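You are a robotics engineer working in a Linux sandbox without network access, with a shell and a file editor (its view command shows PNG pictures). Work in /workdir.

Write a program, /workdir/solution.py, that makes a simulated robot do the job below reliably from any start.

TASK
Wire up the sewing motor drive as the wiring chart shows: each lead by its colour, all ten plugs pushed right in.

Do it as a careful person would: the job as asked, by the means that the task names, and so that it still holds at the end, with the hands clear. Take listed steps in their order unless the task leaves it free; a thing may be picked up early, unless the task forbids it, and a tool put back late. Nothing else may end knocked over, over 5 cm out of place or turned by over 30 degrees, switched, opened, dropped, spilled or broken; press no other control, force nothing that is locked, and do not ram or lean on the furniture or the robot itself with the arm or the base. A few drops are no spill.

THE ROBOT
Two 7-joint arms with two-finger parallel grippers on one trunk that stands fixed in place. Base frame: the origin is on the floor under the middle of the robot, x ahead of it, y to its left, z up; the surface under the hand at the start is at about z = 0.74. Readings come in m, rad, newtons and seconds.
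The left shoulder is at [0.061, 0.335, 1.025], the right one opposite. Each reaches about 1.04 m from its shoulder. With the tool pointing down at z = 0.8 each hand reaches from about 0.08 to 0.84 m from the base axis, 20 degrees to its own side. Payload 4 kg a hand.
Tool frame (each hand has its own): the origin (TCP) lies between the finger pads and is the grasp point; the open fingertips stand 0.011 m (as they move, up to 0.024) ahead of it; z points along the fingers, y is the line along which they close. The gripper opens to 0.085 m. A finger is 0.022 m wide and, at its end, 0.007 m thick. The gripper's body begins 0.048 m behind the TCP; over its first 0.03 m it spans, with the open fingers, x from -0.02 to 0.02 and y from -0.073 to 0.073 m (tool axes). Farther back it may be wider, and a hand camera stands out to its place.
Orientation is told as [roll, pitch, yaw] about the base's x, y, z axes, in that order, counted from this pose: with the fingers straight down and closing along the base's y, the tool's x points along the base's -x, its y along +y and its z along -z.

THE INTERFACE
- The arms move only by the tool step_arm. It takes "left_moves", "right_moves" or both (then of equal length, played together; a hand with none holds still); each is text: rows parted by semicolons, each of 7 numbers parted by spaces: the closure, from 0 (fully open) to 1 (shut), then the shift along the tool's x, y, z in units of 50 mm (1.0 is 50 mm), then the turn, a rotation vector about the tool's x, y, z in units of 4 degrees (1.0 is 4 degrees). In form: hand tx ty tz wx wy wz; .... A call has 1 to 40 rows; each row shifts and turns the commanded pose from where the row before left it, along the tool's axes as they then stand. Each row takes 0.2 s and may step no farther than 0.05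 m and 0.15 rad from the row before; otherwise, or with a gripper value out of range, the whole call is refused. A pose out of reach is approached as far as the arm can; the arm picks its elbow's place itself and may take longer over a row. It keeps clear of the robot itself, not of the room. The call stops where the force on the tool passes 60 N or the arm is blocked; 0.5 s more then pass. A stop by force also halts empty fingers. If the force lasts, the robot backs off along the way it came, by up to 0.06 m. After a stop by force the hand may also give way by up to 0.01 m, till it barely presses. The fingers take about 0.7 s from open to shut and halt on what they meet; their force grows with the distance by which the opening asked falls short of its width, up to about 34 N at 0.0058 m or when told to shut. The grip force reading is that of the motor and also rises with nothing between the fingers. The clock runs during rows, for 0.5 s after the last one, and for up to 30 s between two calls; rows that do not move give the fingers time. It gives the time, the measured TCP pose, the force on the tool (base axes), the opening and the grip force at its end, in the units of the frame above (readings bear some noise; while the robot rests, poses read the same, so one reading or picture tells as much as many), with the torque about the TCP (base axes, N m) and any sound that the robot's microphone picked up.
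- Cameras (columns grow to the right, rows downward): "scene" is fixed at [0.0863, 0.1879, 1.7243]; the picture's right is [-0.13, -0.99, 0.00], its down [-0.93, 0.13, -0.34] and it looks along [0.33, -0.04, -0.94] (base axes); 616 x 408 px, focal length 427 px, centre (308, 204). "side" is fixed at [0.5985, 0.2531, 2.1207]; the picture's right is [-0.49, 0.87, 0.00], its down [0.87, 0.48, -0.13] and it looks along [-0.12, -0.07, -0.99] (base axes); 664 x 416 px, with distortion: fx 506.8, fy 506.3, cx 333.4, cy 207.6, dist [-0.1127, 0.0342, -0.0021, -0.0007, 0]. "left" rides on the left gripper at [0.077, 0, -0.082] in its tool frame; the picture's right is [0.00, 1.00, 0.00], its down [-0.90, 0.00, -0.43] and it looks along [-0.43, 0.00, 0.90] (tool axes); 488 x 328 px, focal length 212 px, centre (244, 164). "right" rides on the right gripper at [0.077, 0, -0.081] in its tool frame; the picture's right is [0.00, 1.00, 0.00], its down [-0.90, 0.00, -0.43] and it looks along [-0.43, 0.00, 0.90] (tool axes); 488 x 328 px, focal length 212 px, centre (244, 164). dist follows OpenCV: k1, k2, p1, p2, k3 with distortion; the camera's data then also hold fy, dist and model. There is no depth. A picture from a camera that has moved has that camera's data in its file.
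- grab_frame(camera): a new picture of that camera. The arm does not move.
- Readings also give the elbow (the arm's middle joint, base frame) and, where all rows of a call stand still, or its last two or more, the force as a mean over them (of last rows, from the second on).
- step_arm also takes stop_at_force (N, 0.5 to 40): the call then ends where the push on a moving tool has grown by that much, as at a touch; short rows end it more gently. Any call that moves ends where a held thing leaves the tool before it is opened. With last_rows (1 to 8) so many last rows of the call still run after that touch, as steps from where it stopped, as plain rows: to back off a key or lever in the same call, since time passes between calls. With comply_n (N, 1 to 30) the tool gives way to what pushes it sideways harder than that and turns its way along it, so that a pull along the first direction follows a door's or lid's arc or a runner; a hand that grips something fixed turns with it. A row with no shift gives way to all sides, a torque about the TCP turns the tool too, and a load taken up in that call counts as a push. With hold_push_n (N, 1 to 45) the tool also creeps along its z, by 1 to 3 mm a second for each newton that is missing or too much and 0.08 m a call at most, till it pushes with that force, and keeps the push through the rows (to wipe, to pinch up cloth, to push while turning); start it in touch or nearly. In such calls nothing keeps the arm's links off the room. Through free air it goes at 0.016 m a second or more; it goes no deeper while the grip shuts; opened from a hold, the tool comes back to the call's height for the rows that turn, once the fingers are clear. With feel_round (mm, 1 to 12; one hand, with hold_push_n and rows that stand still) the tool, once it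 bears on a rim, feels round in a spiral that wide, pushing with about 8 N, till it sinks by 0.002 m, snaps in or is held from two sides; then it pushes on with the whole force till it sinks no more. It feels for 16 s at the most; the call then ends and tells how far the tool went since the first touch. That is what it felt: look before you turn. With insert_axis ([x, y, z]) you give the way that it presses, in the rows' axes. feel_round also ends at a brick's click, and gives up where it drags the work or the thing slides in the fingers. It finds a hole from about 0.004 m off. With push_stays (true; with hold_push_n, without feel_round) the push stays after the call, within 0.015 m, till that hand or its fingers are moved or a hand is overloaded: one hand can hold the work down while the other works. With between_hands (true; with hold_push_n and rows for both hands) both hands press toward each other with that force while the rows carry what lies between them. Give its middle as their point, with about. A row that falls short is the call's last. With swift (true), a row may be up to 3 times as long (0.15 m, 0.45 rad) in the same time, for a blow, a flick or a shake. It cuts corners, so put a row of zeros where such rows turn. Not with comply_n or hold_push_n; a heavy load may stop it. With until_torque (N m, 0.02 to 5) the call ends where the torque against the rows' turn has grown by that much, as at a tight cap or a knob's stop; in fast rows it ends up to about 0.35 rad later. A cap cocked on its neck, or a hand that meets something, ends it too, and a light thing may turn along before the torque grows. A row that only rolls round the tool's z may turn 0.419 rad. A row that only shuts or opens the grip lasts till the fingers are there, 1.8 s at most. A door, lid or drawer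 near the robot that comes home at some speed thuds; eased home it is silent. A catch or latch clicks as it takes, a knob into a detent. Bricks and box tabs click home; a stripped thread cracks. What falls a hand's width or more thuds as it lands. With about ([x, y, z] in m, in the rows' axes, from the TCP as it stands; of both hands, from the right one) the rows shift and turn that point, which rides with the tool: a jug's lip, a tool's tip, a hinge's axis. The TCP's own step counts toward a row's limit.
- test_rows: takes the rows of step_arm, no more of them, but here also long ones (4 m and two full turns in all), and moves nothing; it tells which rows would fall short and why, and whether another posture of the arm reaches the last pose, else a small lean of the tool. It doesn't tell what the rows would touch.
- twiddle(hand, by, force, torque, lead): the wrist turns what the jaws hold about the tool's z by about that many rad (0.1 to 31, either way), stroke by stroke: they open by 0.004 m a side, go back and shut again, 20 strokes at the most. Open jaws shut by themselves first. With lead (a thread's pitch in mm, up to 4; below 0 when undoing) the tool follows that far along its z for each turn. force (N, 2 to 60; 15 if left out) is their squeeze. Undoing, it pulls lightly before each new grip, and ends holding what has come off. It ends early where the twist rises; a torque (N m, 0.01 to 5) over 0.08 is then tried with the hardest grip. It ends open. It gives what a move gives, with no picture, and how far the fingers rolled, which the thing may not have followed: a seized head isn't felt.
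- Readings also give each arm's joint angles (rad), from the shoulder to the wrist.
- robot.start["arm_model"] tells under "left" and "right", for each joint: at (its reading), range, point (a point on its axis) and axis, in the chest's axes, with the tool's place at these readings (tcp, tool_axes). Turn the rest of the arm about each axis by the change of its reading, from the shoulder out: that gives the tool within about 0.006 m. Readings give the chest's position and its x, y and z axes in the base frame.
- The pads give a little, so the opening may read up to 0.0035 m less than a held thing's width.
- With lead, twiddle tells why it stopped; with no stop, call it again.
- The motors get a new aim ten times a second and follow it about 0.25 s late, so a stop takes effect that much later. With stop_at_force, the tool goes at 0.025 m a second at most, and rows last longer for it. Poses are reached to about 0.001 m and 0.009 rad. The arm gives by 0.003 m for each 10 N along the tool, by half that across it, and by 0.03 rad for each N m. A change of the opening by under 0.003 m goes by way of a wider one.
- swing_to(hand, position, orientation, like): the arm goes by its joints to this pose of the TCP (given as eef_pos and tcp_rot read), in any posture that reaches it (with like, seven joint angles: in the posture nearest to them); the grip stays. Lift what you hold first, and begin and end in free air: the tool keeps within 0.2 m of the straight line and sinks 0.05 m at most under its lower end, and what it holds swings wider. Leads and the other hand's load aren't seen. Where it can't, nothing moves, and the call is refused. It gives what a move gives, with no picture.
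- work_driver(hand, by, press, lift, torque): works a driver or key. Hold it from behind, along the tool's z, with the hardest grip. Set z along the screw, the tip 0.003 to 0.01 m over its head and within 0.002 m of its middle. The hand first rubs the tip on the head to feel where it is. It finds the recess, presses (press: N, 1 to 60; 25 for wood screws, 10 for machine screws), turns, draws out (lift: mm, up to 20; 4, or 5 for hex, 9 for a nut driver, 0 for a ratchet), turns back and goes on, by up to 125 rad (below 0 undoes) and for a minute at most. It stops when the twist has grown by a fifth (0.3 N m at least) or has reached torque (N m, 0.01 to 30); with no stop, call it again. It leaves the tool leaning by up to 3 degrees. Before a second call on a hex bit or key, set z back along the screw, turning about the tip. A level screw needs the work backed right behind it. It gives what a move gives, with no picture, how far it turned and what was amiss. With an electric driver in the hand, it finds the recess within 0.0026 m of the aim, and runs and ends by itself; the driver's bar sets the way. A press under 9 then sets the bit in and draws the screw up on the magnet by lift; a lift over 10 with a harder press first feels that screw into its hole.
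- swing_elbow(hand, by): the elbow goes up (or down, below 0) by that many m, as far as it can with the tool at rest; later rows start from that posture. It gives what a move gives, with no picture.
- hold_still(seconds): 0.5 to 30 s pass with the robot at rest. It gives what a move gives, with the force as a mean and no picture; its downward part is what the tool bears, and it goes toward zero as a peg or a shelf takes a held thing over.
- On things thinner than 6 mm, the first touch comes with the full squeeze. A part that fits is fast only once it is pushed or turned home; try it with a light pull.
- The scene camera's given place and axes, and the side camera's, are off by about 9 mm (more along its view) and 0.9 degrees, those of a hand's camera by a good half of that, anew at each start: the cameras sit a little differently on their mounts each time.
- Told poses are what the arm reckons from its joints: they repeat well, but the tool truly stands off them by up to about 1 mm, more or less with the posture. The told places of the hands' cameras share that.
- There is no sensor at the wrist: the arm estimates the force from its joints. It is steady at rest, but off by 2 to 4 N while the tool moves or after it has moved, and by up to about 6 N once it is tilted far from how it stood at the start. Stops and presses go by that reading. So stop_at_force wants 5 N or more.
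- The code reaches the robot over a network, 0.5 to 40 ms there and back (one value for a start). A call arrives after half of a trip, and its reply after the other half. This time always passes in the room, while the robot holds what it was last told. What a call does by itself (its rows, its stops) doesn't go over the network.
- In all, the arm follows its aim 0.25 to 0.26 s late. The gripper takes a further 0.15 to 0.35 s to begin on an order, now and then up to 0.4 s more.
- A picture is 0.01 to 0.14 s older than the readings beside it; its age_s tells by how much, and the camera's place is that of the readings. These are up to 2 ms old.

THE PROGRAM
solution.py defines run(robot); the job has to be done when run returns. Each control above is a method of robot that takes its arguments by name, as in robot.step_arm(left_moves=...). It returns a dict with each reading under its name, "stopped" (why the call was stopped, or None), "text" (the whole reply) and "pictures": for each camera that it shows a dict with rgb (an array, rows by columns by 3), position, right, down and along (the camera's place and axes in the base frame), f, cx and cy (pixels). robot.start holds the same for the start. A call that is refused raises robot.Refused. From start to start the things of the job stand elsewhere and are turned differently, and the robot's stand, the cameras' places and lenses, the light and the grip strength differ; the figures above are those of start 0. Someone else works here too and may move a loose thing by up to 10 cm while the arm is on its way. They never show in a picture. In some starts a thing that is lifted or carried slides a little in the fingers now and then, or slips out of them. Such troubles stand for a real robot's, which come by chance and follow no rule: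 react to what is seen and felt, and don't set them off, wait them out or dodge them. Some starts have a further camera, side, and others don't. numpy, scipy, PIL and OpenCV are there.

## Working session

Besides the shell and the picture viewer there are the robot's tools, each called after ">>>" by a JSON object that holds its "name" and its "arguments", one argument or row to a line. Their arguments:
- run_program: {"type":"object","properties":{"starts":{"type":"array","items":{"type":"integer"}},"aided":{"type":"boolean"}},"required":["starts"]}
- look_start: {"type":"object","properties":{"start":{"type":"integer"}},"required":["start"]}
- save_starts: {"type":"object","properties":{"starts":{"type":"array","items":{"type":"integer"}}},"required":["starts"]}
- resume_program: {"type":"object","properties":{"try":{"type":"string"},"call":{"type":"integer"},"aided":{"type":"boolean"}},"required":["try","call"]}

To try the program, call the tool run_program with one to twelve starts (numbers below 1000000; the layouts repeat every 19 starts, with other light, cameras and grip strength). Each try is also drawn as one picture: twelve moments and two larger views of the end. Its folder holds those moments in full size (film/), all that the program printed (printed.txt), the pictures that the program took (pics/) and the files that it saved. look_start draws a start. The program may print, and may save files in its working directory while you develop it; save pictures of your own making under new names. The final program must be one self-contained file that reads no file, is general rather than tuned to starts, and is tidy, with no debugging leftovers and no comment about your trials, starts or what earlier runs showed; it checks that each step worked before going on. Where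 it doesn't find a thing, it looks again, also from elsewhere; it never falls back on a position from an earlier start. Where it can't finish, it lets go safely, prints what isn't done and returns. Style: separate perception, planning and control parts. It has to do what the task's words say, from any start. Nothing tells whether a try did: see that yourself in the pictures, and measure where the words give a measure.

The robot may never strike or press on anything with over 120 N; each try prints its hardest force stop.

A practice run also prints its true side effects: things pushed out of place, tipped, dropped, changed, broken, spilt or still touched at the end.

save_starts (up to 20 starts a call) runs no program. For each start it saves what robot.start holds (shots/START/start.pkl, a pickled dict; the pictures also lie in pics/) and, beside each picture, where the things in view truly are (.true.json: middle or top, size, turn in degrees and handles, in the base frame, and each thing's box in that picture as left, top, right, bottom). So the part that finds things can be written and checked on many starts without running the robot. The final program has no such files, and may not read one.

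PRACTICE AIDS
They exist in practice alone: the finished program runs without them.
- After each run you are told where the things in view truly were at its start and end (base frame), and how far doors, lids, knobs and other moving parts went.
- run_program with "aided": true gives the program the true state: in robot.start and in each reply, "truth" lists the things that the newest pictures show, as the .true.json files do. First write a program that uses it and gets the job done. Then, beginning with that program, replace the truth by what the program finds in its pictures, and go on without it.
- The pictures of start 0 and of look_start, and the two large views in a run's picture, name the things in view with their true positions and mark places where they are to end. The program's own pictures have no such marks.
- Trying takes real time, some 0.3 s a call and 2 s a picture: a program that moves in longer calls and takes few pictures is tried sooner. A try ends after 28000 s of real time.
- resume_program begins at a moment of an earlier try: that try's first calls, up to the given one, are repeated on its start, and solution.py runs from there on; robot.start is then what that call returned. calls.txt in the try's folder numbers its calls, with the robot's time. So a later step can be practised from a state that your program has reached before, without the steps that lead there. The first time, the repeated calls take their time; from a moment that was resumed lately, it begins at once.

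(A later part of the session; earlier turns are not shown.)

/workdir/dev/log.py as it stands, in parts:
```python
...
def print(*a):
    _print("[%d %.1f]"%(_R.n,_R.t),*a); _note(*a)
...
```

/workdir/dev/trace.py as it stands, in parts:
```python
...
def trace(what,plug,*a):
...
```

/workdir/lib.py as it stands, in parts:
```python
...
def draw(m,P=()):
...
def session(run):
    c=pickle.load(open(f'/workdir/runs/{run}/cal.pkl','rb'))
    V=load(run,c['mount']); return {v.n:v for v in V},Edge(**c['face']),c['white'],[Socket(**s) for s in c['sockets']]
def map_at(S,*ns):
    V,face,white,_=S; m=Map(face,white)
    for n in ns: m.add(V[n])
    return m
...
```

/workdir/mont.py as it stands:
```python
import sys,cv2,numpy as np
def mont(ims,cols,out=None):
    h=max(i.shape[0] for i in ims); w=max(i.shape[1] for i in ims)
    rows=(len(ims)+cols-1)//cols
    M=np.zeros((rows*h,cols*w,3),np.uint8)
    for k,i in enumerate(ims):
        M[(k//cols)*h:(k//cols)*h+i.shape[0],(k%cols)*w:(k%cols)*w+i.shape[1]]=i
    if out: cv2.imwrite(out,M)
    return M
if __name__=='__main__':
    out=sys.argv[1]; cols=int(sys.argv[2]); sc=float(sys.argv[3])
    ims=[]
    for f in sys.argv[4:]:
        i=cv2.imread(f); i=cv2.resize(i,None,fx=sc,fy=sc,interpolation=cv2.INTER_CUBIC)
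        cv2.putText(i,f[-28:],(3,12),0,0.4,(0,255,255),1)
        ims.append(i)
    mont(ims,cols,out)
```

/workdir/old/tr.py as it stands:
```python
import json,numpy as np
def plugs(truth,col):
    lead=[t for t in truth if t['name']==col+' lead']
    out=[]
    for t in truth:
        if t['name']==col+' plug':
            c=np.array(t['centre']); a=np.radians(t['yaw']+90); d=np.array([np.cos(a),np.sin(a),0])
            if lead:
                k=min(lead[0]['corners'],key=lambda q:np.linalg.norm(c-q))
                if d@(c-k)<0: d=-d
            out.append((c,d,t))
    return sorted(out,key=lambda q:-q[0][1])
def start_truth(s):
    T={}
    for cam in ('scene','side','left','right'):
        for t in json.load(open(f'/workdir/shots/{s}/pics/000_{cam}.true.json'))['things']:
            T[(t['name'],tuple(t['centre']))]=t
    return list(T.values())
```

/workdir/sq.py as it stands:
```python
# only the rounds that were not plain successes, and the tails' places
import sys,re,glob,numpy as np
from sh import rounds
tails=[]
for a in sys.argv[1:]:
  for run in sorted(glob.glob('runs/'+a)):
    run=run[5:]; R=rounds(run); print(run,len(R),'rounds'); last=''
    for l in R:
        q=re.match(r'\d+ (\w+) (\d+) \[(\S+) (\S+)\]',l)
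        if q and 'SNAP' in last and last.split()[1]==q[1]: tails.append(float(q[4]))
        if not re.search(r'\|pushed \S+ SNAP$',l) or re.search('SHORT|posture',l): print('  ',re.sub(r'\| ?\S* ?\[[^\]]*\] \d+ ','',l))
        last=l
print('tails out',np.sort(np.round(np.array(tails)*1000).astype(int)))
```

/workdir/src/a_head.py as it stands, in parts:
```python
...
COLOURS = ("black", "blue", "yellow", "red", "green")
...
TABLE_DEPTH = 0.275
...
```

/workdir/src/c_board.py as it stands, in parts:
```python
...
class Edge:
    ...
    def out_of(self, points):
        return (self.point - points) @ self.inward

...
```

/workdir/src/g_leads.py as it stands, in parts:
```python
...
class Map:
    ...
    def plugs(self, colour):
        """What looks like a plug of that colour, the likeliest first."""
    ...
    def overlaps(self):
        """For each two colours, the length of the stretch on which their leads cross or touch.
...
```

>>> {"name": "run_program", "arguments": {
  "starts": [4,10,18,11,2,13,17,6],
  "aided": true
}}

```text
start 4: the program ran to its end; ended at 494 s after 308 calls; force stops 0; side effects: none; picture: runs/021_start4/film.png
truly, at the start (base frame, m): black lead middle [0.558, -0.04, 0.742]; black plug middle [0.565, 0.147, 0.746], turned -178.0 degrees; black plug middle [0.548, -0.226, 0.746], turned -176.0 degrees; yellow lead middle [0.489, -0.081, 0.745]; yellow plug middle [0.62, 0.031, 0.747], turned 103.0 degrees; yellow plug middle [0.441, -0.251, 0.747], turned 1.0 degrees; blue lead middle [0.606, 0.02, 0.742]; blue plug middle [0.603, 0.207, 0.746], turned -174.0 degrees; blue plug middle [0.609, -0.167, 0.746], turned -172.0 degrees; red lead middle [0.551, 0.133, 0.743]; red plug middle [0.59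, 0.312, 0.746], turned -23.0 degrees; red plug middle [0.592, -0.037, 0.747], turned -156.0 degrees; green lead middle [0.53, 0.048, 0.744]; green plug middle [0.51, 0.234, 0.746], turned 11.0 degrees; green plug middle [0.505, -0.137, 0.746], turned 165.0 degrees; brown darning wool middle [0.432, -0.4, 0.761], turned -90.0 degrees
truly, at the end (base frame, m): black lead middle [0.549, 0.219, 0.76]; black plug middle [0.642, 0.293, 0.782], turned 95.0 degrees; black plug middle [0.642, 0.14, 0.782], turned 87.0 degrees; yellow lead middle [0.553, 0.007, 0.764]; yellow plug middle [0.642, -0.087, 0.782], turned 94.0 degrees; yellow plug middle [0.642, 0.1, 0.782], turned 89.0 degrees; blue lead middle [0.549, 0.138, 0.76]; blue plug middle [0.641, 0.213, 0.783], turned 76.0 degrees; blue plug middle [0.642, 0.06, 0.782], turned 91.0 degrees; red lead middle [0.553, -0.065, 0.761]; red plug middle [0.642, 0.02, 0.782], turned -86.0 degrees; red plug middle [0.642, -0.159, 0.782], turned -89.0 degrees; green lead middle [0.555, -0.108, 0.764]; green plug middle [0.644, -0.207, 0.782], turned 91.0 degrees; green plug middle [0.644, -0.02, 0.782], turned 89.0 degrees; red button tube middle [0.432, -0.55, 0.762], turned -90.0 degrees
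[308 494.3] filled 10

start 10: the program ran to its end; ended at 621 s after 376 calls; force stops 0; side effects: none; picture: runs/021_start10/film.png
truly, at the start (base frame, m): black lead middle [0.496, -0.023, 0.747]; black plug middle [0.385, 0.094, 0.749], turned 174.0 degrees; black plug middle [0.51, -0.199, 0.746], turned 176.0 degrees; yellow lead middle [0.398, -0.054, 0.742]; yellow plug middle [0.391, 0.132, 0.746], turned -78.0 degrees; yellow plug middle [0.401, -0.241, 0.746], turned -173.0 degrees; blue lead middle [0.519, 0.065, 0.743]; blue plug middle [0.53, 0.25, 0.746], turned -18.0 degrees; blue plug middle [0.542, -0.119, 0.747], turned 168.0 degrees; red lead middle [0.378, 0.065, 0.742]; red plug middle [0.382, 0.251, 0.746], turned -174.0 degrees; red plug middle [0.375, -0.122, 0.746], turned -175.0 degrees; green lead middle [0.422, 0.105, 0.742]; green plug middle [0.422, 0.294, 0.746], turned -175.0 degrees; green plug middle [0.423, -0.084, 0.746], turned -173.0 degrees; case lid middle [0.55, -0.405, 0.776], turned -180.0 degrees
truly, at the end (base frame, m): black lead middle [0.452, 0.226, 0.759]; black plug middle [0.542, 0.14, 0.782], turned -97.0 degrees; black plug middle [0.541, 0.293, 0.782], turned -101.0 degrees; yellow lead middle [0.453, 0.009, 0.761]; yellow plug middle [0.542, -0.087, 0.782], turned -96.0 degrees; yellow plug middle [0.542, 0.1, 0.781], turned 65.0 degrees; blue lead middle [0.457, 0.117, 0.764]; blue plug middle [0.542, 0.213, 0.782], turned 88.0 degrees; blue plug middle [0.542, 0.06, 0.782], turned 96.0 degrees; red lead middle [0.451, -0.068, 0.764]; red plug middle [0.542, -0.159, 0.782], turned -108.0 degrees; red plug middle [0.542, 0.02, 0.782], turned 82.0 degrees; green lead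 middle [0.454, -0.109, 0.76]; green plug middle [0.544, -0.02, 0.782], turned 163.0 degrees; green plug middle [0.544, -0.207, 0.782], turned 60.0 degrees; red button tube middle [0.332, -0.55, 0.762], turned -90.0 degrees
[376 620.8] filled 10

start 18: the program ran to its end; ended at 499 s after 318 calls; force stops 0; side effects: sd green lead a on the floor; picture: runs/021_start18/film.png
truly, at the start (base frame, m): black lead middle [0.478, -0.086, 0.749]; black plug middle [0.462, 0.1, 0.746], turned -177.0 degrees; black plug middle [0.498, -0.271, 0.746], turned 8.0 degrees; yellow lead middle [0.475, -0.084, 0.746]; yellow plug middle [0.5, 0.101, 0.746], turned -7.0 degrees; yellow plug middle [0.442, -0.267, 0.746], turned 166.0 degrees; blue lead middle [0.486, 0.017, 0.744]; blue plug middle [0.483, 0.203, 0.746], turned 9.0 degrees; blue plug middle [0.476, -0.167, 0.747], turned 166.0 degrees; red lead middle [0.351, 0.196, 0.742]; red plug middle [0.396, 0.377, 0.746], turned 172.0 degrees; red plug middle [0.307, 0.014, 0.746], turned 173.0 degrees; green lead middle [0.392, 0.105, 0.742]; green plug middle [0.357, 0.29, 0.747], turned 30.0 degrees; green plug middle [0.425, -0.081, 0.746], turned -164.0 degrees; case lid middle [0.55, -0.405, 0.776], turned -180.0 degrees
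truly, at the end (base frame, m): black lead middle [0.451, 0.215, 0.763]; black plug middle [0.542, 0.293, 0.782], turned 89.0 degrees; black plug middle [0.542, 0.14, 0.782], turned 97.0 degrees; yellow lead middle [0.454, 0.016, 0.769]; yellow plug middle [0.542, 0.1, 0.782], turned 89.0 degrees; yellow plug middle [0.542, -0.087, 0.782], turned 126.0 degrees; blue lead middle [0.449, 0.137, 0.758]; blue plug middle [0.542, 0.213, 0.782], turned -94.0 degrees; blue plug middle [0.542, 0.06, 0.782], turned 89.0 degrees; red lead middle [0.452, -0.068, 0.761]; red plug middle [0.542, -0.159, 0.782], turned -97.0 degrees; red plug middle [0.542, 0.02, 0.782], turned 7.0 degrees; green lead middle [0.288, -0.125, 0.021]; green plug middle [0.312, -0.286, 0.007], turned 167.0 degrees; green plug middle [0.151, -0.073, 0.053], turned 99.0 degrees; red button tube middle [0.332, -0.55, 0.762], turned -90.0 degrees
[318 499.1] filled 8

start 11: the program ran to its end; ended at 667 s after 422 calls; force stops 0; side effects: none; picture: runs/021_start11/film.png
truly, at the start (base frame, m): black lead middle [0.454, -0.016, 0.747]; black plug middle [0.486, 0.166, 0.746], turned -16.0 degrees; black plug middle [0.463, -0.201, 0.746], turned -172.0 degrees; yellow lead middle [0.318, -0.017, 0.744]; yellow plug middle [0.276, 0.164, 0.746], turned 15.0 degrees; yellow plug middle [0.368, -0.197, 0.746], turned -164.0 degrees; blue lead middle [0.452, 0.083, 0.746]; blue plug middle [0.443, 0.269, 0.746], turned 178.0 degrees; blue plug middle [0.485, -0.1, 0.746], turned 16.0 degrees; red lead middle [0.31, 0.075, 0.742]; red plug middle [0.305, 0.261, 0.746], turned -174.0 degrees; red plug middle [0.314, -0.112, 0.746], turned -170.0 degrees; green lead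 middle [0.395, 0.122, 0.742]; green plug middle [0.398, 0.312, 0.746], turned -176.0 degrees; green plug middle [0.393, -0.066, 0.746], turned -174.0 degrees; case lid middle [0.5, -0.405, 0.776], turned -180.0 degrees
truly, at the end (base frame, m): black lead middle [0.404, 0.236, 0.764]; black plug middle [0.492, 0.14, 0.782], turned -93.0 degrees; black plug middle [0.492, 0.293, 0.781], turned -80.0 degrees; yellow lead middle [0.404, 0.005, 0.76]; yellow plug middle [0.492, 0.1, 0.782], turned 95.0 degrees; yellow plug middle [0.492, -0.087, 0.782], turned -85.0 degrees; blue lead middle [0.4, 0.133, 0.763]; blue plug middle [0.491, 0.213, 0.781], turned 81.0 degrees; blue plug middle [0.492, 0.06, 0.782], turned -94.0 degrees; red lead middle [0.402, -0.067, 0.759]; red plug middle [0.492, -0.159, 0.781], turned -100.0 degrees; red plug middle [0.492, 0.02, 0.782], turned -85.0 degrees; green lead middle [0.402, -0.115, 0.764]; green plug middle [0.494, -0.02, 0.782], turned 90.0 degrees; green plug middle [0.494, -0.207, 0.782], turned 91.0 degrees; red button tube middle [0.282, -0.55, 0.762], turned -90.0 degrees
[422 666.9] filled 10

start 2: the program ran to its end; ended at 569 s after 350 calls; force stops 0; side effects: none; picture: runs/021_start2/film.png
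truly, at the start (base frame, m): black lead middle [0.439, -0.005, 0.742]; black plug middle [0.424, 0.179, 0.746], turned 179.0 degrees; black plug middle [0.471, -0.188, 0.746], turned -169.0 degrees; yellow lead middle [0.359, -0.067, 0.742]; yellow plug middle [0.351, 0.12, 0.746], turned -173.0 degrees; yellow plug middle [0.367, -0.253, 0.746], turned -172.0 degrees; blue lead middle [0.447, 0.081, 0.743]; blue plug middle [0.446, 0.267, 0.746], turned 2.0 degrees; blue plug middle [0.468, -0.103, 0.747], turned -179.0 degrees; red lead middle [0.311, 0.035, 0.742]; red plug middle [0.332, 0.221, 0.746], turned 179.0 degrees; red plug middle [0.29, -0.151, 0.746], turned 179.0 degrees; green lead middle [0.399, -0.037, 0.742]; green plug middle [0.385, 0.152, 0.746], turned -171.0 degrees; green plug middle [0.413, -0.225, 0.746], turned -169.0 degrees; case lid middle [0.5, -0.405, 0.776], turned -180.0 degrees
truly, at the end (base frame, m): black lead middle [0.399, 0.216, 0.76]; black plug middle [0.492, 0.293, 0.782], turned 163.0 degrees; black plug middle [0.492, 0.14, 0.782], turned 67.0 degrees; yellow lead middle [0.404, 0.008, 0.761]; yellow plug middle [0.491, -0.087, 0.783], turned 62.0 degrees; yellow plug middle [0.492, 0.1, 0.782], turned 78.0 degrees; blue lead middle [0.4, 0.14, 0.759]; blue plug middle [0.492, 0.06, 0.782], turned -87.0 degrees; blue plug middle [0.492, 0.213, 0.783], turned -103.0 degrees; red lead middle [0.402, -0.068, 0.761]; red plug middle [0.492, 0.02, 0.782], turned -148.0 degrees; red plug middle [0.492, -0.159, 0.782], turned 90.0 degrees; green lead middle [0.406, -0.105, 0.76]; green plug middle [0.494, -0.207, 0.782], turned -90.0 degrees; green plug middle [0.494, -0.02, 0.782], turned -90.0 degrees; red button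 tube middle [0.282, -0.55, 0.762], turned -90.0 degrees
[350 569.4] filled 10

start 13: the program ran to its end; ended at 674 s after 400 calls; force stops 0; side effects: none; picture: runs/021_start13/film.png
truly, at the start (base frame, m): black lead middle [0.625, 0.024, 0.742]; black plug middle [0.624, 0.211, 0.746], turned -174.0 degrees; black plug middle [0.626, -0.162, 0.746], turned -173.0 degrees; yellow lead middle [0.535, -0.005, 0.742]; yellow plug middle [0.493, 0.177, 0.746], turned -162.0 degrees; yellow plug middle [0.576, -0.187, 0.746], turned -161.0 degrees; blue lead middle [0.6, 0.113, 0.743]; blue plug middle [0.59, 0.3, 0.747], turned 174.0 degrees; blue plug middle [0.608, -0.073, 0.746], turned -10.0 degrees; red lead middle [0.48, 0.016, 0.742]; red plug middle [0.43, 0.196, 0.746], turned -159.0 degrees; red plug middle [0.531, -0.164, 0.746], turned -159.0 degrees; green lead middle [0.581, 0.201, 0.742]; green plug middle [0.613, 0.387, 0.746], turned 176.0 degrees; green plug middle [0.55, 0.014, 0.746], turned 178.0 degrees; brown darning wool middle [0.432, -0.35, 0.761], turned -90.0 degrees
truly, at the end (base frame, m): black lead middle [0.55, 0.264, 0.766]; black plug middle [0.642, 0.343, 0.782], turned -89.0 degrees; black plug middle [0.642, 0.19, 0.782], turned -90.0 degrees; yellow lead middle [0.553, 0.057, 0.763]; yellow plug middle [0.642, 0.15, 0.782], turned -85.0 degrees; yellow plug middle [0.642, -0.037, 0.782], turned 85.0 degrees; blue lead middle [0.549, 0.187, 0.76]; blue plug middle [0.642, 0.263, 0.782], turned 135.0 degrees; blue plug middle [0.642, 0.11, 0.782], turned 84.0 degrees; red lead middle [0.553, -0.018, 0.76]; red plug middle [0.642, 0.07, 0.782], turned -95.0 degrees; red plug middle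 [0.642, -0.109, 0.782], turned 88.0 degrees; green lead middle [0.554, -0.062, 0.76]; green plug middle [0.644, -0.157, 0.782], turned 95.0 degrees; green plug middle [0.644, 0.03, 0.782], turned -87.0 degrees; red button tube middle [0.432, -0.5, 0.762], turned -90.0 degrees
[400 673.9] filled 10

start 17: the program ran to its end; ended at 502 s after 308 calls; force stops 0; side effects: none; picture: runs/021_start17/film.png
truly, at the start (base frame, m): black lead middle [0.44, -0.038, 0.744]; black plug middle [0.471, 0.146, 0.749], turned 46.0 degrees; black plug middle [0.413, -0.223, 0.746], turned 177.0 degrees; yellow lead middle [0.345, 0.01, 0.742]; yellow plug middle [0.334, 0.196, 0.746], turned -172.0 degrees; yellow plug middle [0.356, -0.176, 0.746], turned -169.0 degrees; blue lead middle [0.463, 0.16, 0.742]; blue plug middle [0.459, 0.347, 0.746], turned -173.0 degrees; blue plug middle [0.464, -0.027, 0.746], turned -176.0 degrees; red lead middle [0.307, 0.088, 0.742]; red plug middle [0.31, 0.275, 0.746], turned -175.0 degrees; red plug middle [0.304, -0.098, 0.746], turned -175.0 degrees; green lead middle [0.399, 0.206, 0.742]; green plug middle [0.414, 0.395, 0.746], turned -180.0 degrees; green plug middle [0.384, 0.018, 0.746], turned -178.0 degrees; case lid middle [0.5, -0.355, 0.776], turned -180.0 degrees
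truly, at the end (base frame, m): black lead middle [0.399, 0.269, 0.761]; black plug middle [0.491, 0.343, 0.782], turned 84.0 degrees; black plug middle [0.492, 0.19, 0.782], turned -82.0 degrees; yellow lead middle [0.404, 0.059, 0.76]; yellow plug middle [0.492, -0.037, 0.782], turned -91.0 degrees; yellow plug middle [0.492, 0.15, 0.782], turned 101.0 degrees; blue lead middle [0.4, 0.188, 0.758]; blue plug middle [0.492, 0.11, 0.782], turned -89.0 degrees; blue plug middle [0.492, 0.263, 0.782], turned -14.0 degrees; red lead middle [0.402, -0.017, 0.762]; red plug middle [0.492, 0.07, 0.782], turned 80.0 degrees; red plug middle [0.492, -0.109, 0.782], turned 88.0 degrees; green lead middle [0.404, -0.061, 0.761]; green plug middle [0.494, -0.157, 0.782], turned -88.0 degrees; green plug middle [0.494, 0.03, 0.782], turned -86.0 degrees; red button tube middle [0.282, -0.5, 0.762], turned -90.0 degrees
[308 502.2] filled 10

start 6: the program ran to its end; ended at 538 s after 330 calls; force stops 0; side effects: none; picture: runs/021_start6/film.png
truly, at the start (base frame, m): black lead middle [0.417, -0.005, 0.743]; black plug middle [0.363, 0.173, 0.747], turned -171.0 degrees; black plug middle [0.443, -0.189, 0.746], turned 3.0 degrees; yellow lead middle [0.352, 0.022, 0.742]; yellow plug middle [0.347, 0.209, 0.746], turned -174.0 degrees; yellow plug middle [0.355, -0.164, 0.746], turned -171.0 degrees; blue lead middle [0.471, 0.134, 0.742]; blue plug middle [0.465, 0.321, 0.746], turned -173.0 degrees; blue plug middle [0.478, -0.052, 0.746], turned -172.0 degrees; red lead middle [0.293, 0.175, 0.742]; red plug middle [0.318, 0.36, 0.746], turned 178.0 degrees; red plug middle [0.268, -0.01, 0.746], turned 178.0 degrees; green lead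 middle [0.398, 0.073, 0.742]; green plug middle [0.408, 0.261, 0.746], turned -177.0 degrees; green plug middle [0.387, -0.115, 0.746], turned -177.0 degrees; case lid middle [0.5, -0.405, 0.776], turned -180.0 degrees
truly, at the end (base frame, m): black lead middle [0.399, 0.218, 0.761]; black plug middle [0.492, 0.293, 0.782], turned 97.0 degrees; black plug middle [0.492, 0.14, 0.782], turned 74.0 degrees; yellow lead middle [0.404, 0.01, 0.761]; yellow plug middle [0.492, 0.1, 0.782], turned 110.0 degrees; yellow plug middle [0.492, -0.087, 0.782], turned 88.0 degrees; blue lead middle [0.401, 0.133, 0.764]; blue plug middle [0.492, 0.06, 0.782], turned 90.0 degrees; blue plug middle [0.492, 0.213, 0.782], turned 91.0 degrees; red lead middle [0.401, -0.068, 0.764]; red plug middle [0.492, -0.159, 0.782], turned -92.0 degrees; red plug middle [0.492, 0.02, 0.782], turned -81.0 degrees; green lead middle [0.404, -0.111, 0.76]; green plug middle [0.494, -0.207, 0.782], turned -93.0 degrees; green plug middle [0.494, -0.02, 0.782], turned 111.0 degrees; red button tube middle [0.282, -0.55, 0.762], turned -90.0 degrees
[330 537.7] filled 10
```

```bash
cd /workdir && python3 sq.py '021*' && python3 sh.py 021_start18
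```

```text
021_start10 16 rounds
   22 blue 2 [0.2 0.025] 83 0.99 '' |z0.5 c- |drag r0.0 o0 yaw-0 t6 l0 gap11.5 cost1.20 out0.020  |touched [0.0006 -0.0002 0.0007]
   33 blue 2 [0.2 0.043] 86 0.99 '' |z-0.5 c- |plug l-20 c0.35 0.041,0.201,87>0.091,0.201,110
   66 blue 5 [-0.145 0.021] -64 0.97 '' |z-0.5 c- |cable l0 c0.98 0.064,-0.050,-50>0.144,-0.010,-50
   124 green 10 [-0.308 0.169] -62 0.98 '' |z-0.5 c4.20 |cable l0 c0.56 0.186,-0.276,-58>0.116,-0.266,-58
   157 black 1 [-0.227 0.045] -97 0.99 'H' |z-0.5 c- |plug l14 c0.32 0.044,-0.217,-98>0.094,-0.307,-98
   280 red 9 'unseen' |cable l0 c0.00 0.235,-0.043,6>0.136,-0.142,71
021_start11 18 rounds
   40 blue 5 [-0.12 0.03] -60 0.99 '' |z-0.5 c- |cable l0 c0.98 0.083,-0.032,-39>0.154,0.078,-39
   133 yellow 4 [0.121 0.233] 105 0.96 '' |z-0.5 c- |plug l8 c0.14 0.230,0.119,105>0.190,0.089,82
   166 green 7 [0.256 0.109] 89 0.95 'H' |z-0.5 c1.58 |cable l0 c0.68 0.104,0.204,94>0.144,0.253,27
   224 red 6 [-0.164 0.169] -84 0.95 'H' |z-0.5 c1.11 |cable l0 c0.56 0.172,-0.129,-77>0.102,-0.169,-77
   pressed 1 0.0 [-0.4 -0. -0.9] [0. 0. 0.] False
   pressed 3 0.0127 [-0.2 0.3 0.] [1.4 -0.1 0.] False
   pressed 9 0.0127 [0.3 0.4 -1.] [1.4 0.1 -0.2] False
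021_start13 19 rounds
   22 blue 2 [0.25 0.065] 92 0.96 '' |z-0.5 c2.30 |cable l-8 c1.08 0.056,0.176,88>0.086,0.186,88
   73 black 1 [-0.215 0.029] -86 0.98 'H' |z0.5 c- |drag r0.0 o0 yaw-0 t14 l0 gap11.5 cost1.20 out0.033 |touched [0.0007 0.0001 -0.0022]
   84 black 1 [-0.216 0.027] -86 0.98 'H' |z-0.5 c- |drag r0.0 o0 yaw-0 t14 l0 gap11.5 cost2.20 out0.033 |touched [0.0006 0.0002 -0.0027]
   95 black 1 [-0.215 0.026] -86 0.98 'H' |z-0.5 c- |cable l8 c2.55 0.033,-0.026,-55>0.133,0.024,-55 |missed 15.2 mm wide 1.6 mm off.
   106 black 1 [-0.216 0.025] -86 0.97 'H' |z-0.5 c- |cable l8 c3.55 0.034,-0.026,-55>0.144,0.034,-55 |missed 14.8 mm wide 1.2 mm off.
   117 black 1 [-0.216 0.026] -86 0.97 'H' |z-0.5 c- |cable l8 c4.55 0.033,-0.026,-55>0.143,0.034,-55 |missed 15.2 mm wide 1.1 mm off.
   128 black 1 [0.159 0.031] 90 0.98 'H' |z-0.5 c- |drag r0.0 o0 yaw-0 t6 l0 gap11.5 cost1.20 out0.025  |touched [0.0006 -0.0003 0.0004]
   181 yellow 4 [-0.245 0.11] -85 0.81 'H' |z0.5 c1.46 |plug l14 c0.24 0.110,-0.243,-86>0.091,-0.123,-63
   280 black 1 [0.159 0.05] 88 0.97 'H' |z0.5 c- |plug l-14 c0.24 0.049,0.159,89>0.099,0.159,89
021_start17 11 rounds
   40 black 1 [0.28 0.025] 11 0.81 '' |z-1.5 c0.00 |pushed -2.0  |felt -0.1  |again 1.7 SNAP
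   62 blue 2 [-0.074 0.035] -83 0.97 'H' |z-0.5 c- |plug l20 c0.35 0.034,-0.074,-87>0.094,-0.083,-109
021_start18 24 rounds
   46 red 9 [-0.031 0.1] -166 0.53 '' |lost 
   52 red 9 'unseen' |cable l0 c0.00 0.235,-0.043,6>0.136,-0.142,71
   211 green 7 'unseen' |shift no grip
   215 green 7 'unseen' |shift no grip
   219 green 7 'unseen' |shift no grip
   223 green 7 'unseen' |shift no grip
   227 green 7 'unseen' |shift no grip
   231 green 7 'unseen' |shift no grip
   235 green 7 'unseen' |shift no grip
   239 green 7 'unseen' |shift no grip
   243 green 7 'unseen' |shift no grip
   247 green 7 'unseen' |shift no grip
   251 green 7 'unseen' |shift no grip
   255 green 7 'unseen' |shift no grip
   259 green 7 'unseen' |shift no grip
   263 green 7 'unseen' |shift no grip
021_start2 14 rounds
   58 blue 2 [-0.155 0.037] -76 0.99 'H' |z-0.5 c- |plug l20 c0.43 0.037,-0.156,-78>0.076,-0.005,-56
   181 yellow 8 [-0.231 0.201] -100 0.98 '' |z-0.5 c1.38 |plug l0 c0.30 0.202,-0.231,-100>0.091,-0.081,-10
   196 yellow 8 [-0.107 0.096] -24 0.8 '' |z-0.5 c2.25 |plug l0 c0.17 0.089,-0.110,-28>0.079,-0.160,-50
   229 red 6 [0.213 0.167] 59 0.97 'H' |z-0.5 c2.00 |cable l0 c0.56 0.184,0.184,66>0.134,0.264,21
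021_start4 11 rounds
   58 blue 2 [0.155 0.055] 86 0.99 'H' |z-0.5 c- |plug l-14 c0.24 0.050,0.155,88>0.090,0.165,88
   73 blue 2 [0.167 0.096] 95 0.98 'H' |z-1.5 c0.00 |pushed -4.5  |felt -2.6  |again -0.8 SNAP
021_start6 13 rounds
   58 blue 2 [0.273 0.041] 92 0.98 'H' |z0.5 c- |drag r0.0 o0 yaw-0 t6 l0 gap11.5 cost1.20 out0.035  |touched [0.0006 -0.0002 0.0008]
   69 blue 2 [-0.103 0.047] -88 0.99 'H' |z-0.5 c- |plug l14 c0.24 0.049,-0.105,-90>0.088,-0.215,-90
   234 red 9 'unseen' |cable l0 c0.02 0.234,-0.031,6>0.135,-0.141,71
tails out [ 21  25  30  59  66  83 100 116 140 150 156 157 160 166 169 172 176 181
 186 188 194 197 200 200 201 201 201 201 204 207 208 208 211 213 233 265
 267]
021_start18
  22 red 6 [-0.037 0.25] -104 0.98 'H' |z0.5 c0.00 | [-5.7 0.4 20.5] 90 |pushed -1.5 SNAP
  46 red 9 [-0.031 0.1] -166 0.53 '' |lost 
  52 red 9 'unseen' |cable l0 c0.00 0.235,-0.043,6>0.136,-0.142,71
  67 red 9 [-0.276 0.225] -100 0.94 '' |z-0.5 c0.00 | [-5.6 -0.4 20.2] 90 |pushed -1.3 SNAP
  85 blue 2 [0.153 0.075] 97 0.98 'H' |z0.5 c0.07 | [-5.8 0.4 20.7] 90 |pushed -0.8 SNAP
  109 blue 5 [-0.12 0.172] -78 0.96 '' |z-0.5 c0.52 | [-4.1 0. 19.6] 90 |pushed -0.2 SNAP
  127 yellow 4 [0.042 0.073] -79 0.99 'H' |z-0.5 c0.00 | [-4.3 0.1 20.4] 90 |pushed -0.7 SNAP
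  151 yellow 8 [-0.214 0.208] -107 0.98 '' |z-0.5 c0.00 | [-5.2 0.2 19.4] 91 |pushed -0.5 SNAP
  169 black 1 [0.258 0.215] 118 0.95 'H' |z-0.5 c0.00 | [-5.8 0.6 20.1] 90 |pushed -1.0 SNAP
  193 black 3 [-0.036 0.2] -103 0.95 '' |z-0.5 c0.00 | [-4.7 0.5 20.] 91 |pushed -1.2 SNAP
  211 green 7 'unseen' |shift no grip
  215 green 7 'unseen' |shift no grip
  219 green 7 'unseen' |shift no grip
  223 green 7 'unseen' |shift no grip
  227 green 7 'unseen' |shift no grip
  231 green 7 'unseen' |shift no grip
  235 green 7 'unseen' |shift no grip
  239 green 7 'unseen' |shift no grip
  243 green 7 'unseen' |shift no grip
  247 green 7 'unseen' |shift no grip
  251 green 7 'unseen' |shift no grip
  255 green 7 'unseen' |shift no grip
  259 green 7 'unseen' |shift no grip
  263 green 7 'unseen' |shift no grip
```

```bash
cd /workdir && cat pics.py t9.py lib.py sh.py
```

```text
# pics.py RUN COLS SCALE call call ...: montage of the pictures of these calls
import sys,glob,pickle,cv2
from mont import mont
run=sys.argv[1]; L=pickle.load(open(f'runs/{run}/log.pkl','rb'))
F=[f for f in sorted(glob.glob(f'runs/{run}/pics/*.png')) if '/000_' not in f]
G=dict(zip([n for n,name,k,e in L if name=='grab_frame'],F)); ims=[]
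for n in map(int,sys.argv[4:]):
    n=min(G,key=lambda m:abs(m-n)); i=cv2.resize(cv2.resize(cv2.imread(G[n]),(488,328)),None,fx=float(sys.argv[3]),fy=float(sys.argv[3]),interpolation=cv2.INTER_AREA)
    cv2.putText(i,str(n),(3,12),0,0.45,(255,0,255),1); ims.append(i)
mont(ims,int(sys.argv[2]),'view/a.png')
from lib import *
# history of the true places of one colour's plugs
run,col=sys.argv[1:3]
L=pickle.load(open(f'runs/{run}/log.pkl','rb'))
last=None
for n,name,k,e in L:
    T=[(np.round(t['centre'],3).tolist(),t['tilt']) for t in e.get('truth') or [] if t['name']==col+' plug']
    if name=='grab_frame' and T and T!=last: print(n,T); last=T
import glob,pickle,sys
for _f in sorted(glob.glob('/workdir/src/[a-y]*.py')): exec(compile(open(_f).read(),_f,'exec'))
from mont import mont
np.set_printoptions(precision=4,suppress=True,linewidth=200)
from tr import *
def load(run,mount=None):
    """views of a logged run, with .n (call), .truth, .file"""
    mount=np.zeros(6) if mount is None else mount
    L=pickle.load(open(f'/workdir/runs/{run}/log.pkl','rb'))
    files=sorted(glob.glob(f'/workdir/runs/{run}/pics/*_left.png'))
    grabs=[e for e in L if e[1]=='grab_frame']
    files=[f for f in files if not f.endswith('/000_left.png')]
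    out=[];last=None
    for n,name,k,e in L:
        if 'left_eef_pos' in e: last=e
        if name=='grab_frame' and k['camera']=='left' and len(out)<len(files):
            p=dict(e['pictures']['left']); f=files[len(out)]; p['rgb']=cv2.imread(f)[...,::-1]
            v=View(p,np.array(last['left_eef_pos']),Rotation.from_euler('xyz',last['left_tcp_rot']).as_matrix()@FINGERS_DOWN,mount)
            v.n=n; v.truth=e.get('truth'); v.file=f; v.reply=last; out.append(v)
    return out
PAL=np.array([[0,0,0],[0,0,255],[230,200,0],[255,0,0],[0,170,0]],np.float32)
def draw(m,P=()):
    im=np.full(m.seen.shape+(3,),255,np.float32); im[~m.seen]=200; im[m.bulky]=(255,200,255)
    for l,c in zip(m.leads,PAL): im=im*(1-l[...,None])+c*l[...,None]
    im=np.ascontiguousarray(im.astype(np.uint8))
    for p in P:
        h=heading(p.yaw); s=heading(p.yaw+np.pi/2)
        q=m.cells(np.array([p.centre+a*h+b*s for a,b in((-.012,-.009),(.012,-.009),(.03,0),(.012,.009),(-.012,.009))]))
        cv2.polylines(im,[(q*16).astype(np.int32)],True,(255,0,255),1,cv2.LINE_AA,4)
        pts,_=m.cable(p,0.2); 
        for q in m.cells(pts)[::2]: cv2.circle(im,(int(q[0]*16),int(q[1]*16)),16,(0,255,255),-1,cv2.LINE_AA,4)
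    return np.ascontiguousarray(im[:,::-1])
def calibrated(r):
    V=load(r); pads,m=find_pads(V[:8])
    for v in V: v.mount=m
    white=table_colour(V[0]); e=find_board(V[0],white)
    face=Edge(e.at(0,-0.003),e.yaw,e.left,e.right)
    m,face,so,res=adjust(find_sockets(V[2:8],face,10),face,pads,m)
    for v in V: v.mount=m
    return V,face,white,so
def true_plugs(truth,col):
    out=[]
    lead=[t for t in truth if t['name']==col+' lead']
    for t in truth:
        if t['name']==col+' plug':
            c=np.array(t['centre']); 
            if not lead: continue
            k=np.array(min(lead[0]['corners'],key=lambda q:np.linalg.norm(c-q)))
            d=c-k; d/=np.linalg.norm(d)
            out.append((c+d*(-0.001 if col=='green' else 0.0015),np.arctan2(d[1],d[0])))
    return out
def session(run):
    c=pickle.load(open(f'/workdir/runs/{run}/cal.pkl','rb'))
    V=load(run,c['mount']); return {v.n:v for v in V},Edge(**c['face']),c['white'],[Socket(**s) for s in c['sockets']]
def map_at(S,*ns):
    V,face,white,_=S; m=Map(face,white)
    for n in ns: m.add(V[n])
    return m
def crop(m,im,centre,r=70):
    c=m.cells(centre); x=int(im.shape[1]-1-c[0]); y=int(c[1])
    return cv2.copyMakeBorder(im,r,r,r,r,cv2.BORDER_CONSTANT)[y:y+2*r,x:x+2*r]
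def flat_of(m,v):
    return np.ascontiguousarray(np.clip(v.sample(v.rgb,m.points),0,255).astype(np.uint8)[:,::-1])
def closes(run):
    """(call, colour, centre) of the close looks"""
    import re
    out=[]
    for l in open(f'/workdir/runs/{run}/trace.txt'):
        q=re.match(r'\[(\d+) .*overview (\w+) \(\d+, array\(\[\s*(\S+)\s*,\s*(\S+)\s*\]',l)
        if q: out.append((int(q[1]),COLOURS.index(q[2]),np.array([float(q[3]),float(q[4]),LYING_Z])))
    return out
# compact trace: one line per round
import sys,re
def rounds(run):
    out=[]
    for l in open(f'/workdir/runs/{run}/trace.txt'):
        m=re.match(r'\[(\d+) \S+\] +(\w+) *(.*)',l.strip()); n,w,r=m.groups()
        r=re.sub(r'array|[(),]','',r); r=re.sub(r'\[ +','[',re.sub(r' +',' ',r)).replace(' ]',']')
        if w=='overview': out.append(f'{n} {r}')
        elif not out: continue
        elif w=='close':
            q=re.match(r'score (\S+) (\[.*\]|None) (.*)',r); z=q[2].strip('[]').split()[-1]
            c=re.search(r'cost(\S+)',q[3]); out[-1]+=f' |z{z} c{c[1] if c else "-"}'
        elif w=='shift':
            g=re.findall(r'r(\S+) o\S+ yaw(\S+) t(\S+) l(\S+) gap(\S+) cost(\S+) out(\S+) al(\S+)',r)
            if len(g)==2: a,b=g; out[-1]+=f" |{'cable' if a[0]=='2.0' else 'plug'} l{a[3]} c{a[5]} {a[6]},{a[7]},{a[1]}>{b[6]},{b[7]},{b[1]}"
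            else: out[-1]+=' |shift '+('no rest' if g else 'no grip')
        elif w=='before': out[-1]+=' |'+('' if 12.4<float(r.split()[0][1:])<13.1 else r.split()[0])+('S' if 'gap3' in r else '')+r.split("'true'")[-1]
        elif w in('pushed','felt','again'): out[-1]+=f" |{w} {r.split()[1]} {'SNAP' if 'True' in r else ''}"
        elif w in('lost','The','Trouble','missed','drag','touched','posture')+('hoisted',): out[-1]+=f' |{w} {r[:46]}'
        elif w=='pressed':
            v=[float(x) for x in re.findall(r'-?\d+\.?\d*',r)]
            if '-p' in sys.argv or not 0.012<v[1]<0.0135 or v[5]>1.2 or max(map(abs,v[2:5]))>2.5: out.append('pressed '+r)
    return out
if __name__=='__main__':
  for a in sys.argv[1:]:
    if a[0]=='-': continue
    run,_,rng=a.partition(':'); lo,hi=map(int,rng.split('-')) if rng else (0,9999)
    print(run)
    for l in rounds(run):
        if l.startswith('pressed') or lo<=int(l.split()[0])<=hi: print(' ',l)
```

```bash
cd /workdir && python3 t9.py 021_start18 green | head -30; python3 pics.py 021_start18 3 0.9 20 22 44 46 50 52 65 67 83 85 107 109
```

```text
3 [([0.357, 0.29, 0.747], 89), ([0.425, -0.081, 0.746], 90)]
39 [([0.266, 0.104, 0.746], 89), ([0.426, -0.124, 0.747], 89)]
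65 [([0.265, 0.107, 0.746], 89), ([0.429, -0.126, 0.747], 90)]
102 [([0.311, -0.285, 0.007], 90), ([0.149, -0.064, 0.092], 124)]
107 [([0.311, -0.286, 0.007], 90), ([0.149, -0.065, 0.091], 124)]
111 [([0.311, -0.286, 0.007], 90), ([0.15, -0.065, 0.09], 124)]
120 [([0.311, -0.286, 0.007], 90), ([0.151, -0.066, 0.089], 124)]
125 [([0.311, -0.286, 0.007], 90), ([0.152, -0.066, 0.089], 124)]
129 [([0.311, -0.286, 0.007], 90), ([0.152, -0.066, 0.088], 124)]
144 [([0.312, -0.286, 0.007], 90), ([0.151, -0.073, 0.053], 92)]
```

View /workdir/view/a.png

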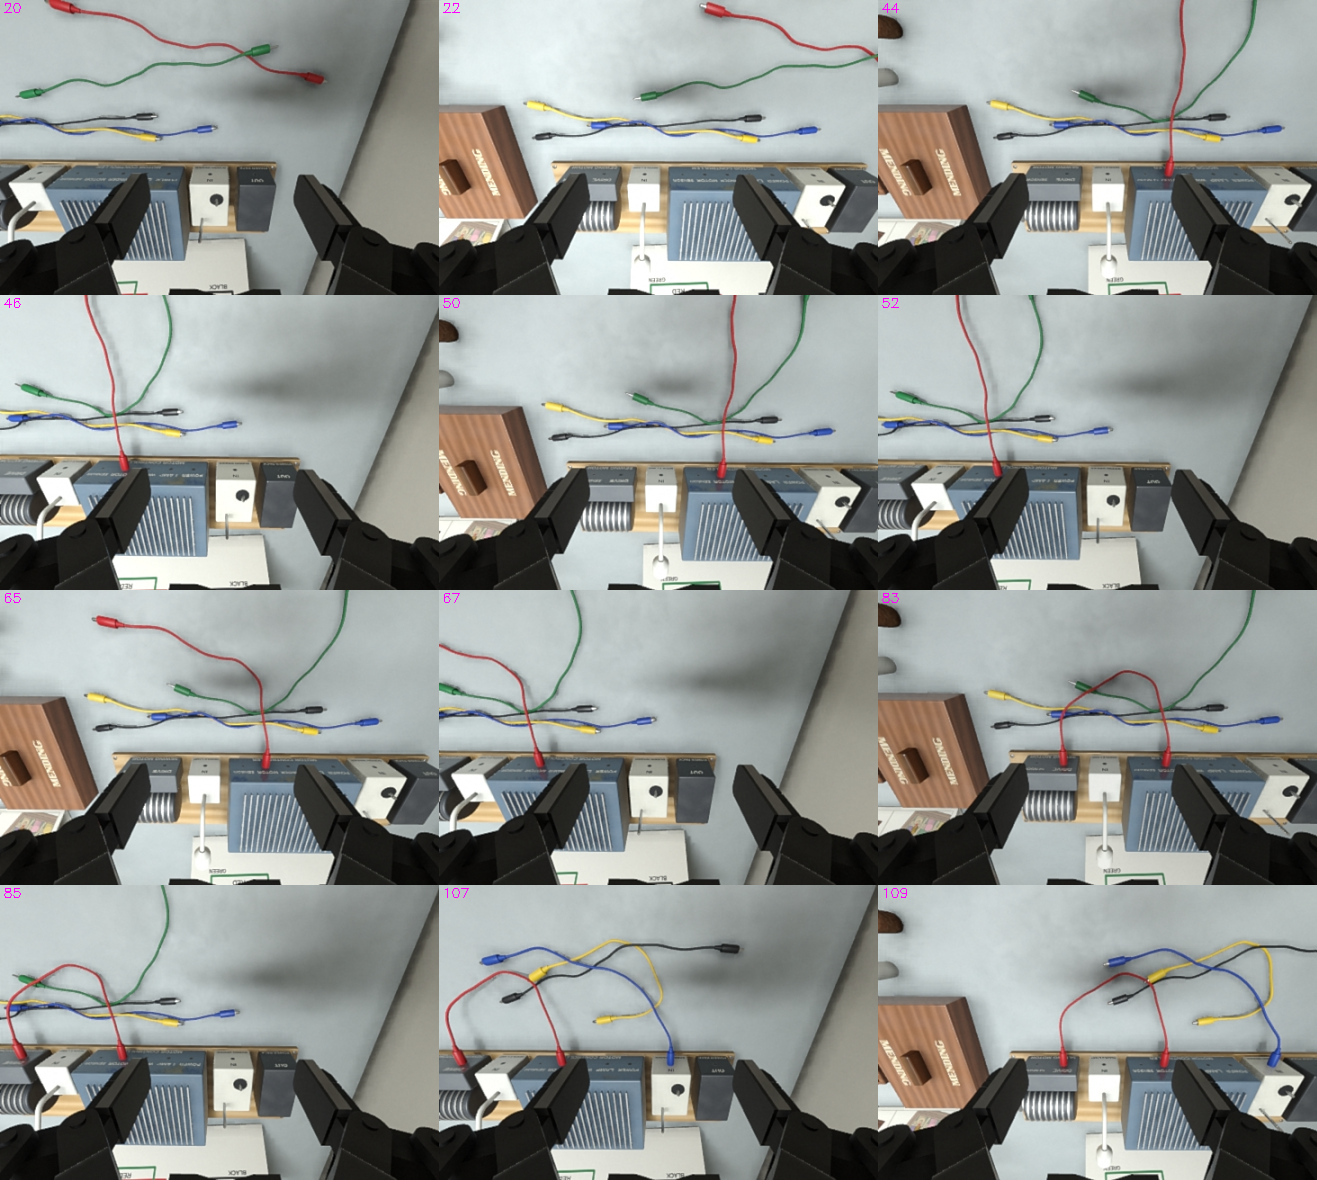

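```bash
cd /workdir && cat > t16.py <<'E'
from lib import *
run=sys.argv[1]; S=session(run); ims=[]
for pair in sys.argv[2:]:
    ns=list(map(int,pair.split(','))); m=map_at(S,*ns)
    out=m.face.out_of(m.points)
    print(pair,'seen out max',out[m.seen].max(),[(COLOURS[c],int((m.leads[c][out>TABLE_DEPTH-0.02]>0.7).sum())) for c in range(5)]); print(m.overlaps().round(3))
    ims.append(draw(m,[p for c in range(5) for p in m.plugs(c)]))
mont(ims,1,'view/a.png')
E
python3 t16.py 021_start18 20,22 50,52 83,85
```

```text
20,22 seen out max 0.25900000000000006 [('black', 0), ('blue', 0), ('yellow', 0), ('red', 34), ('green', 0)]
[[0.    0.118 0.    0.    0.   ]
 [0.118 0.    0.125 0.    0.   ]
 [0.    0.125 0.    0.    0.   ]
 [0.    0.    0.    0.    0.029]
 [0.    0.    0.    0.029 0.   ]]
50,52 seen out max 0.271 [('black', 0), ('blue', 0), ('yellow', 0), ('red', 48), ('green', 66)]
[[0.    0.122 0.    0.009 0.054]
 [0.122 0.    0.064 0.002 0.   ]
 [0.    0.064 0.    0.    0.   ]
 [0.009 0.002 0.    0.    0.021]
 [0.054 0.    0.    0.021 0.   ]]
83,85 seen out max 0.25600000000000006 [('black', 0), ('blue', 0), ('yellow', 0), ('red', 0), ('green', 4)]
[[0.    0.118 0.    0.009 0.053]
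 [0.118 0.    0.135 0.195 0.   ]
 [0.    0.135 0.    0.007 0.   ]
 [0.009 0.195 0.007 0.    0.151]
 [0.053 0.    0.    0.151 0.   ]]
```

View /workdir/view/a.png

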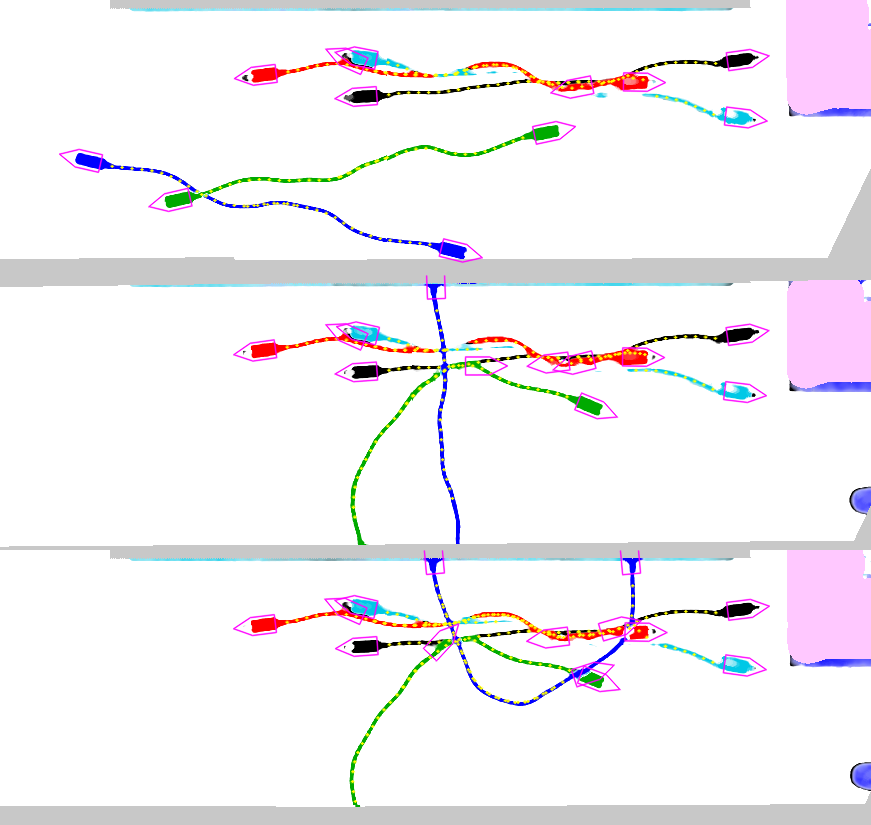

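```bash
cd /workdir && ls runs | sed 's/_.*//' | sort | uniq -c | tail -8; cat > t17.py <<'E'
from lib import *
import re
# per round: what moved of the other loose leads
for a in sys.argv[1:]:
  for run in sorted(glob.glob('runs/'+a)):
    run=run[5:]; S=session(run); V,face,_,_=S
    O=[]
    for l in open(f'runs/{run}/trace.txt'):
        q=re.match(r'\[(\d+) \S+\] overview (\w+) \((\d+)(.*)',l)
        if q: O.append((int(q[1]),q[2],int(q[3]),"'H'" in q[4]))
    ns=sorted(V)
    def T(n):
        d={}
        for v in (V[n],V[ns[ns.index(n)-1]]):
            for c in COLOURS:
                t=[np.array(t['centre']) for t in v.truth or [] if t['name']==c+' plug']
                if len(t)>len(d.get(c,[])): d[c]=t
        return d
    txt=open(f'runs/{run}/trace.txt').read()
    for (n,c,s,H),(n2,*_) in zip(O,O[1:]):
        seg=[l for l in txt.splitlines() if n<int(l[1:].split()[0])<n2]
        wired=any('before' in l for l in seg)
        A,B=T(n),T(n2); msg=[]
        for k in COLOURS:
            if k==c or k not in A or k not in B: continue
            d=max(min(np.linalg.norm(p-q) for q in A[k]) for p in B[k])
            if d>0.04: msg.append(f"{k} {d:.2f} outs {[round(float(face.out_of(p)),2) for p in A[k]]}>{[round(float(face.out_of(p)),2) for p in B[k]]}"+(' FLOOR' if min(p[2] for p in B[k])<0.7 else '')+(' PULLED' if max(p[2] for p in A[k])>0.775 else ''))
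        if msg:
            ov=map_at(S,ns[ns.index(n)-1],n).overlaps()[COLOURS.index(c)]
            print(run,n,c,s,'H' if H and wired else 'w' if wired else 's',(ov*1000).astype(int),'; '.join(msg))
E
python3 t17.py '021*'; sed -n 1,12p runs/018_start8/trace.txt
```

```text
      6 014
      1 015
      4 016
      1 017
      8 018
      6 019
      1 020
      8 021
021_start11 40 blue 5 s [ 25   0   0   0 101] black 0.09 outs [0.02, 0.04]>[0.03, 0.08]
021_start11 166 green 7 s [133 142   0   0   0] black 0.21 outs [0.01, 0.01]>[0.01, 0.19] PULLED
021_start13 181 yellow 4 s [  0  30   0  14 138] red 0.12 outs [0.22, 0.12]>[0.26, 0.11]
021_start18 22 red 6 H [ 0  0  0  0 28] green 0.21 outs [0.2, 0.13]>[0.29, 0.13]
021_start18 85 blue 2 H [117   0 134 194   0] black 0.22 outs [0.09, 0.06]>[0.19, 0.11]; yellow 0.14 outs [0.05, 0.11]>[0.07, 0.15]; green 0.77 outs [0.29, 0.12]>[0.24, 0.4] FLOOR
021_start2 181 yellow 8 s [ 0 17  0 32  0] red 0.13 outs [0.17, 0.21]>[0.17, 0.12]
021_start4 40 red 9 w [123  50  81   0  13] yellow 0.05 outs [0.03, 0.21]>[0.08, 0.22]
[17 29.4]   survey  0.2100991626012103 24
[22 34.6] overview blue (2, array([0.242, 0.04 ]), 91, 1.0)
[24 39.0]   close score 0.99 [1.9 0.4 0.5] None
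[24 39.0]   shift r6.5 o24 yaw93 t0 l-20 gap-0.5 cost0.35 out0.041 al0.242 -> r6.5 o24 yaw93 t0 l-20 gap3.0 cost0.35 out0.091 al0.292
[31 50.4]   down  0.0127 [-0.      0.0003 -0.0003]
[37 59.3] overview blue (2, array([0.293, 0.091]), 93, 0.99)
[39 63.6]   close score 0.98 [1.4 0.5 0.5] r6.5 o25 yaw94 t8 l0 gap0.0 cost0.00 out0.092 al0.289
[55 99.1]   before w12.7 gap0.0 tip [-24.5  -0.   23.1] ('true', array([-1.2,  0.1, 18.6]), 93)
[56 102.2]   pushed depth-pin 0.7 F [-3.9, 1.4, -1.2] True
[62 110.3] overview blue (5, array([-0.117,  0.16 ]), -74, 0.98)
[64 114.0]   close score 0.98 [ 1.6  0.5 -0.5] r6.5 o25 yaw-74 t8 l0 gap0.0 cost0.00 out0.161 al-0.114
[73 127.1]   before w12.7 gap0.0 tip [-24.6   0.   23.7] ('true', array([-1. ,  0.3, 20.4]), 91)
```

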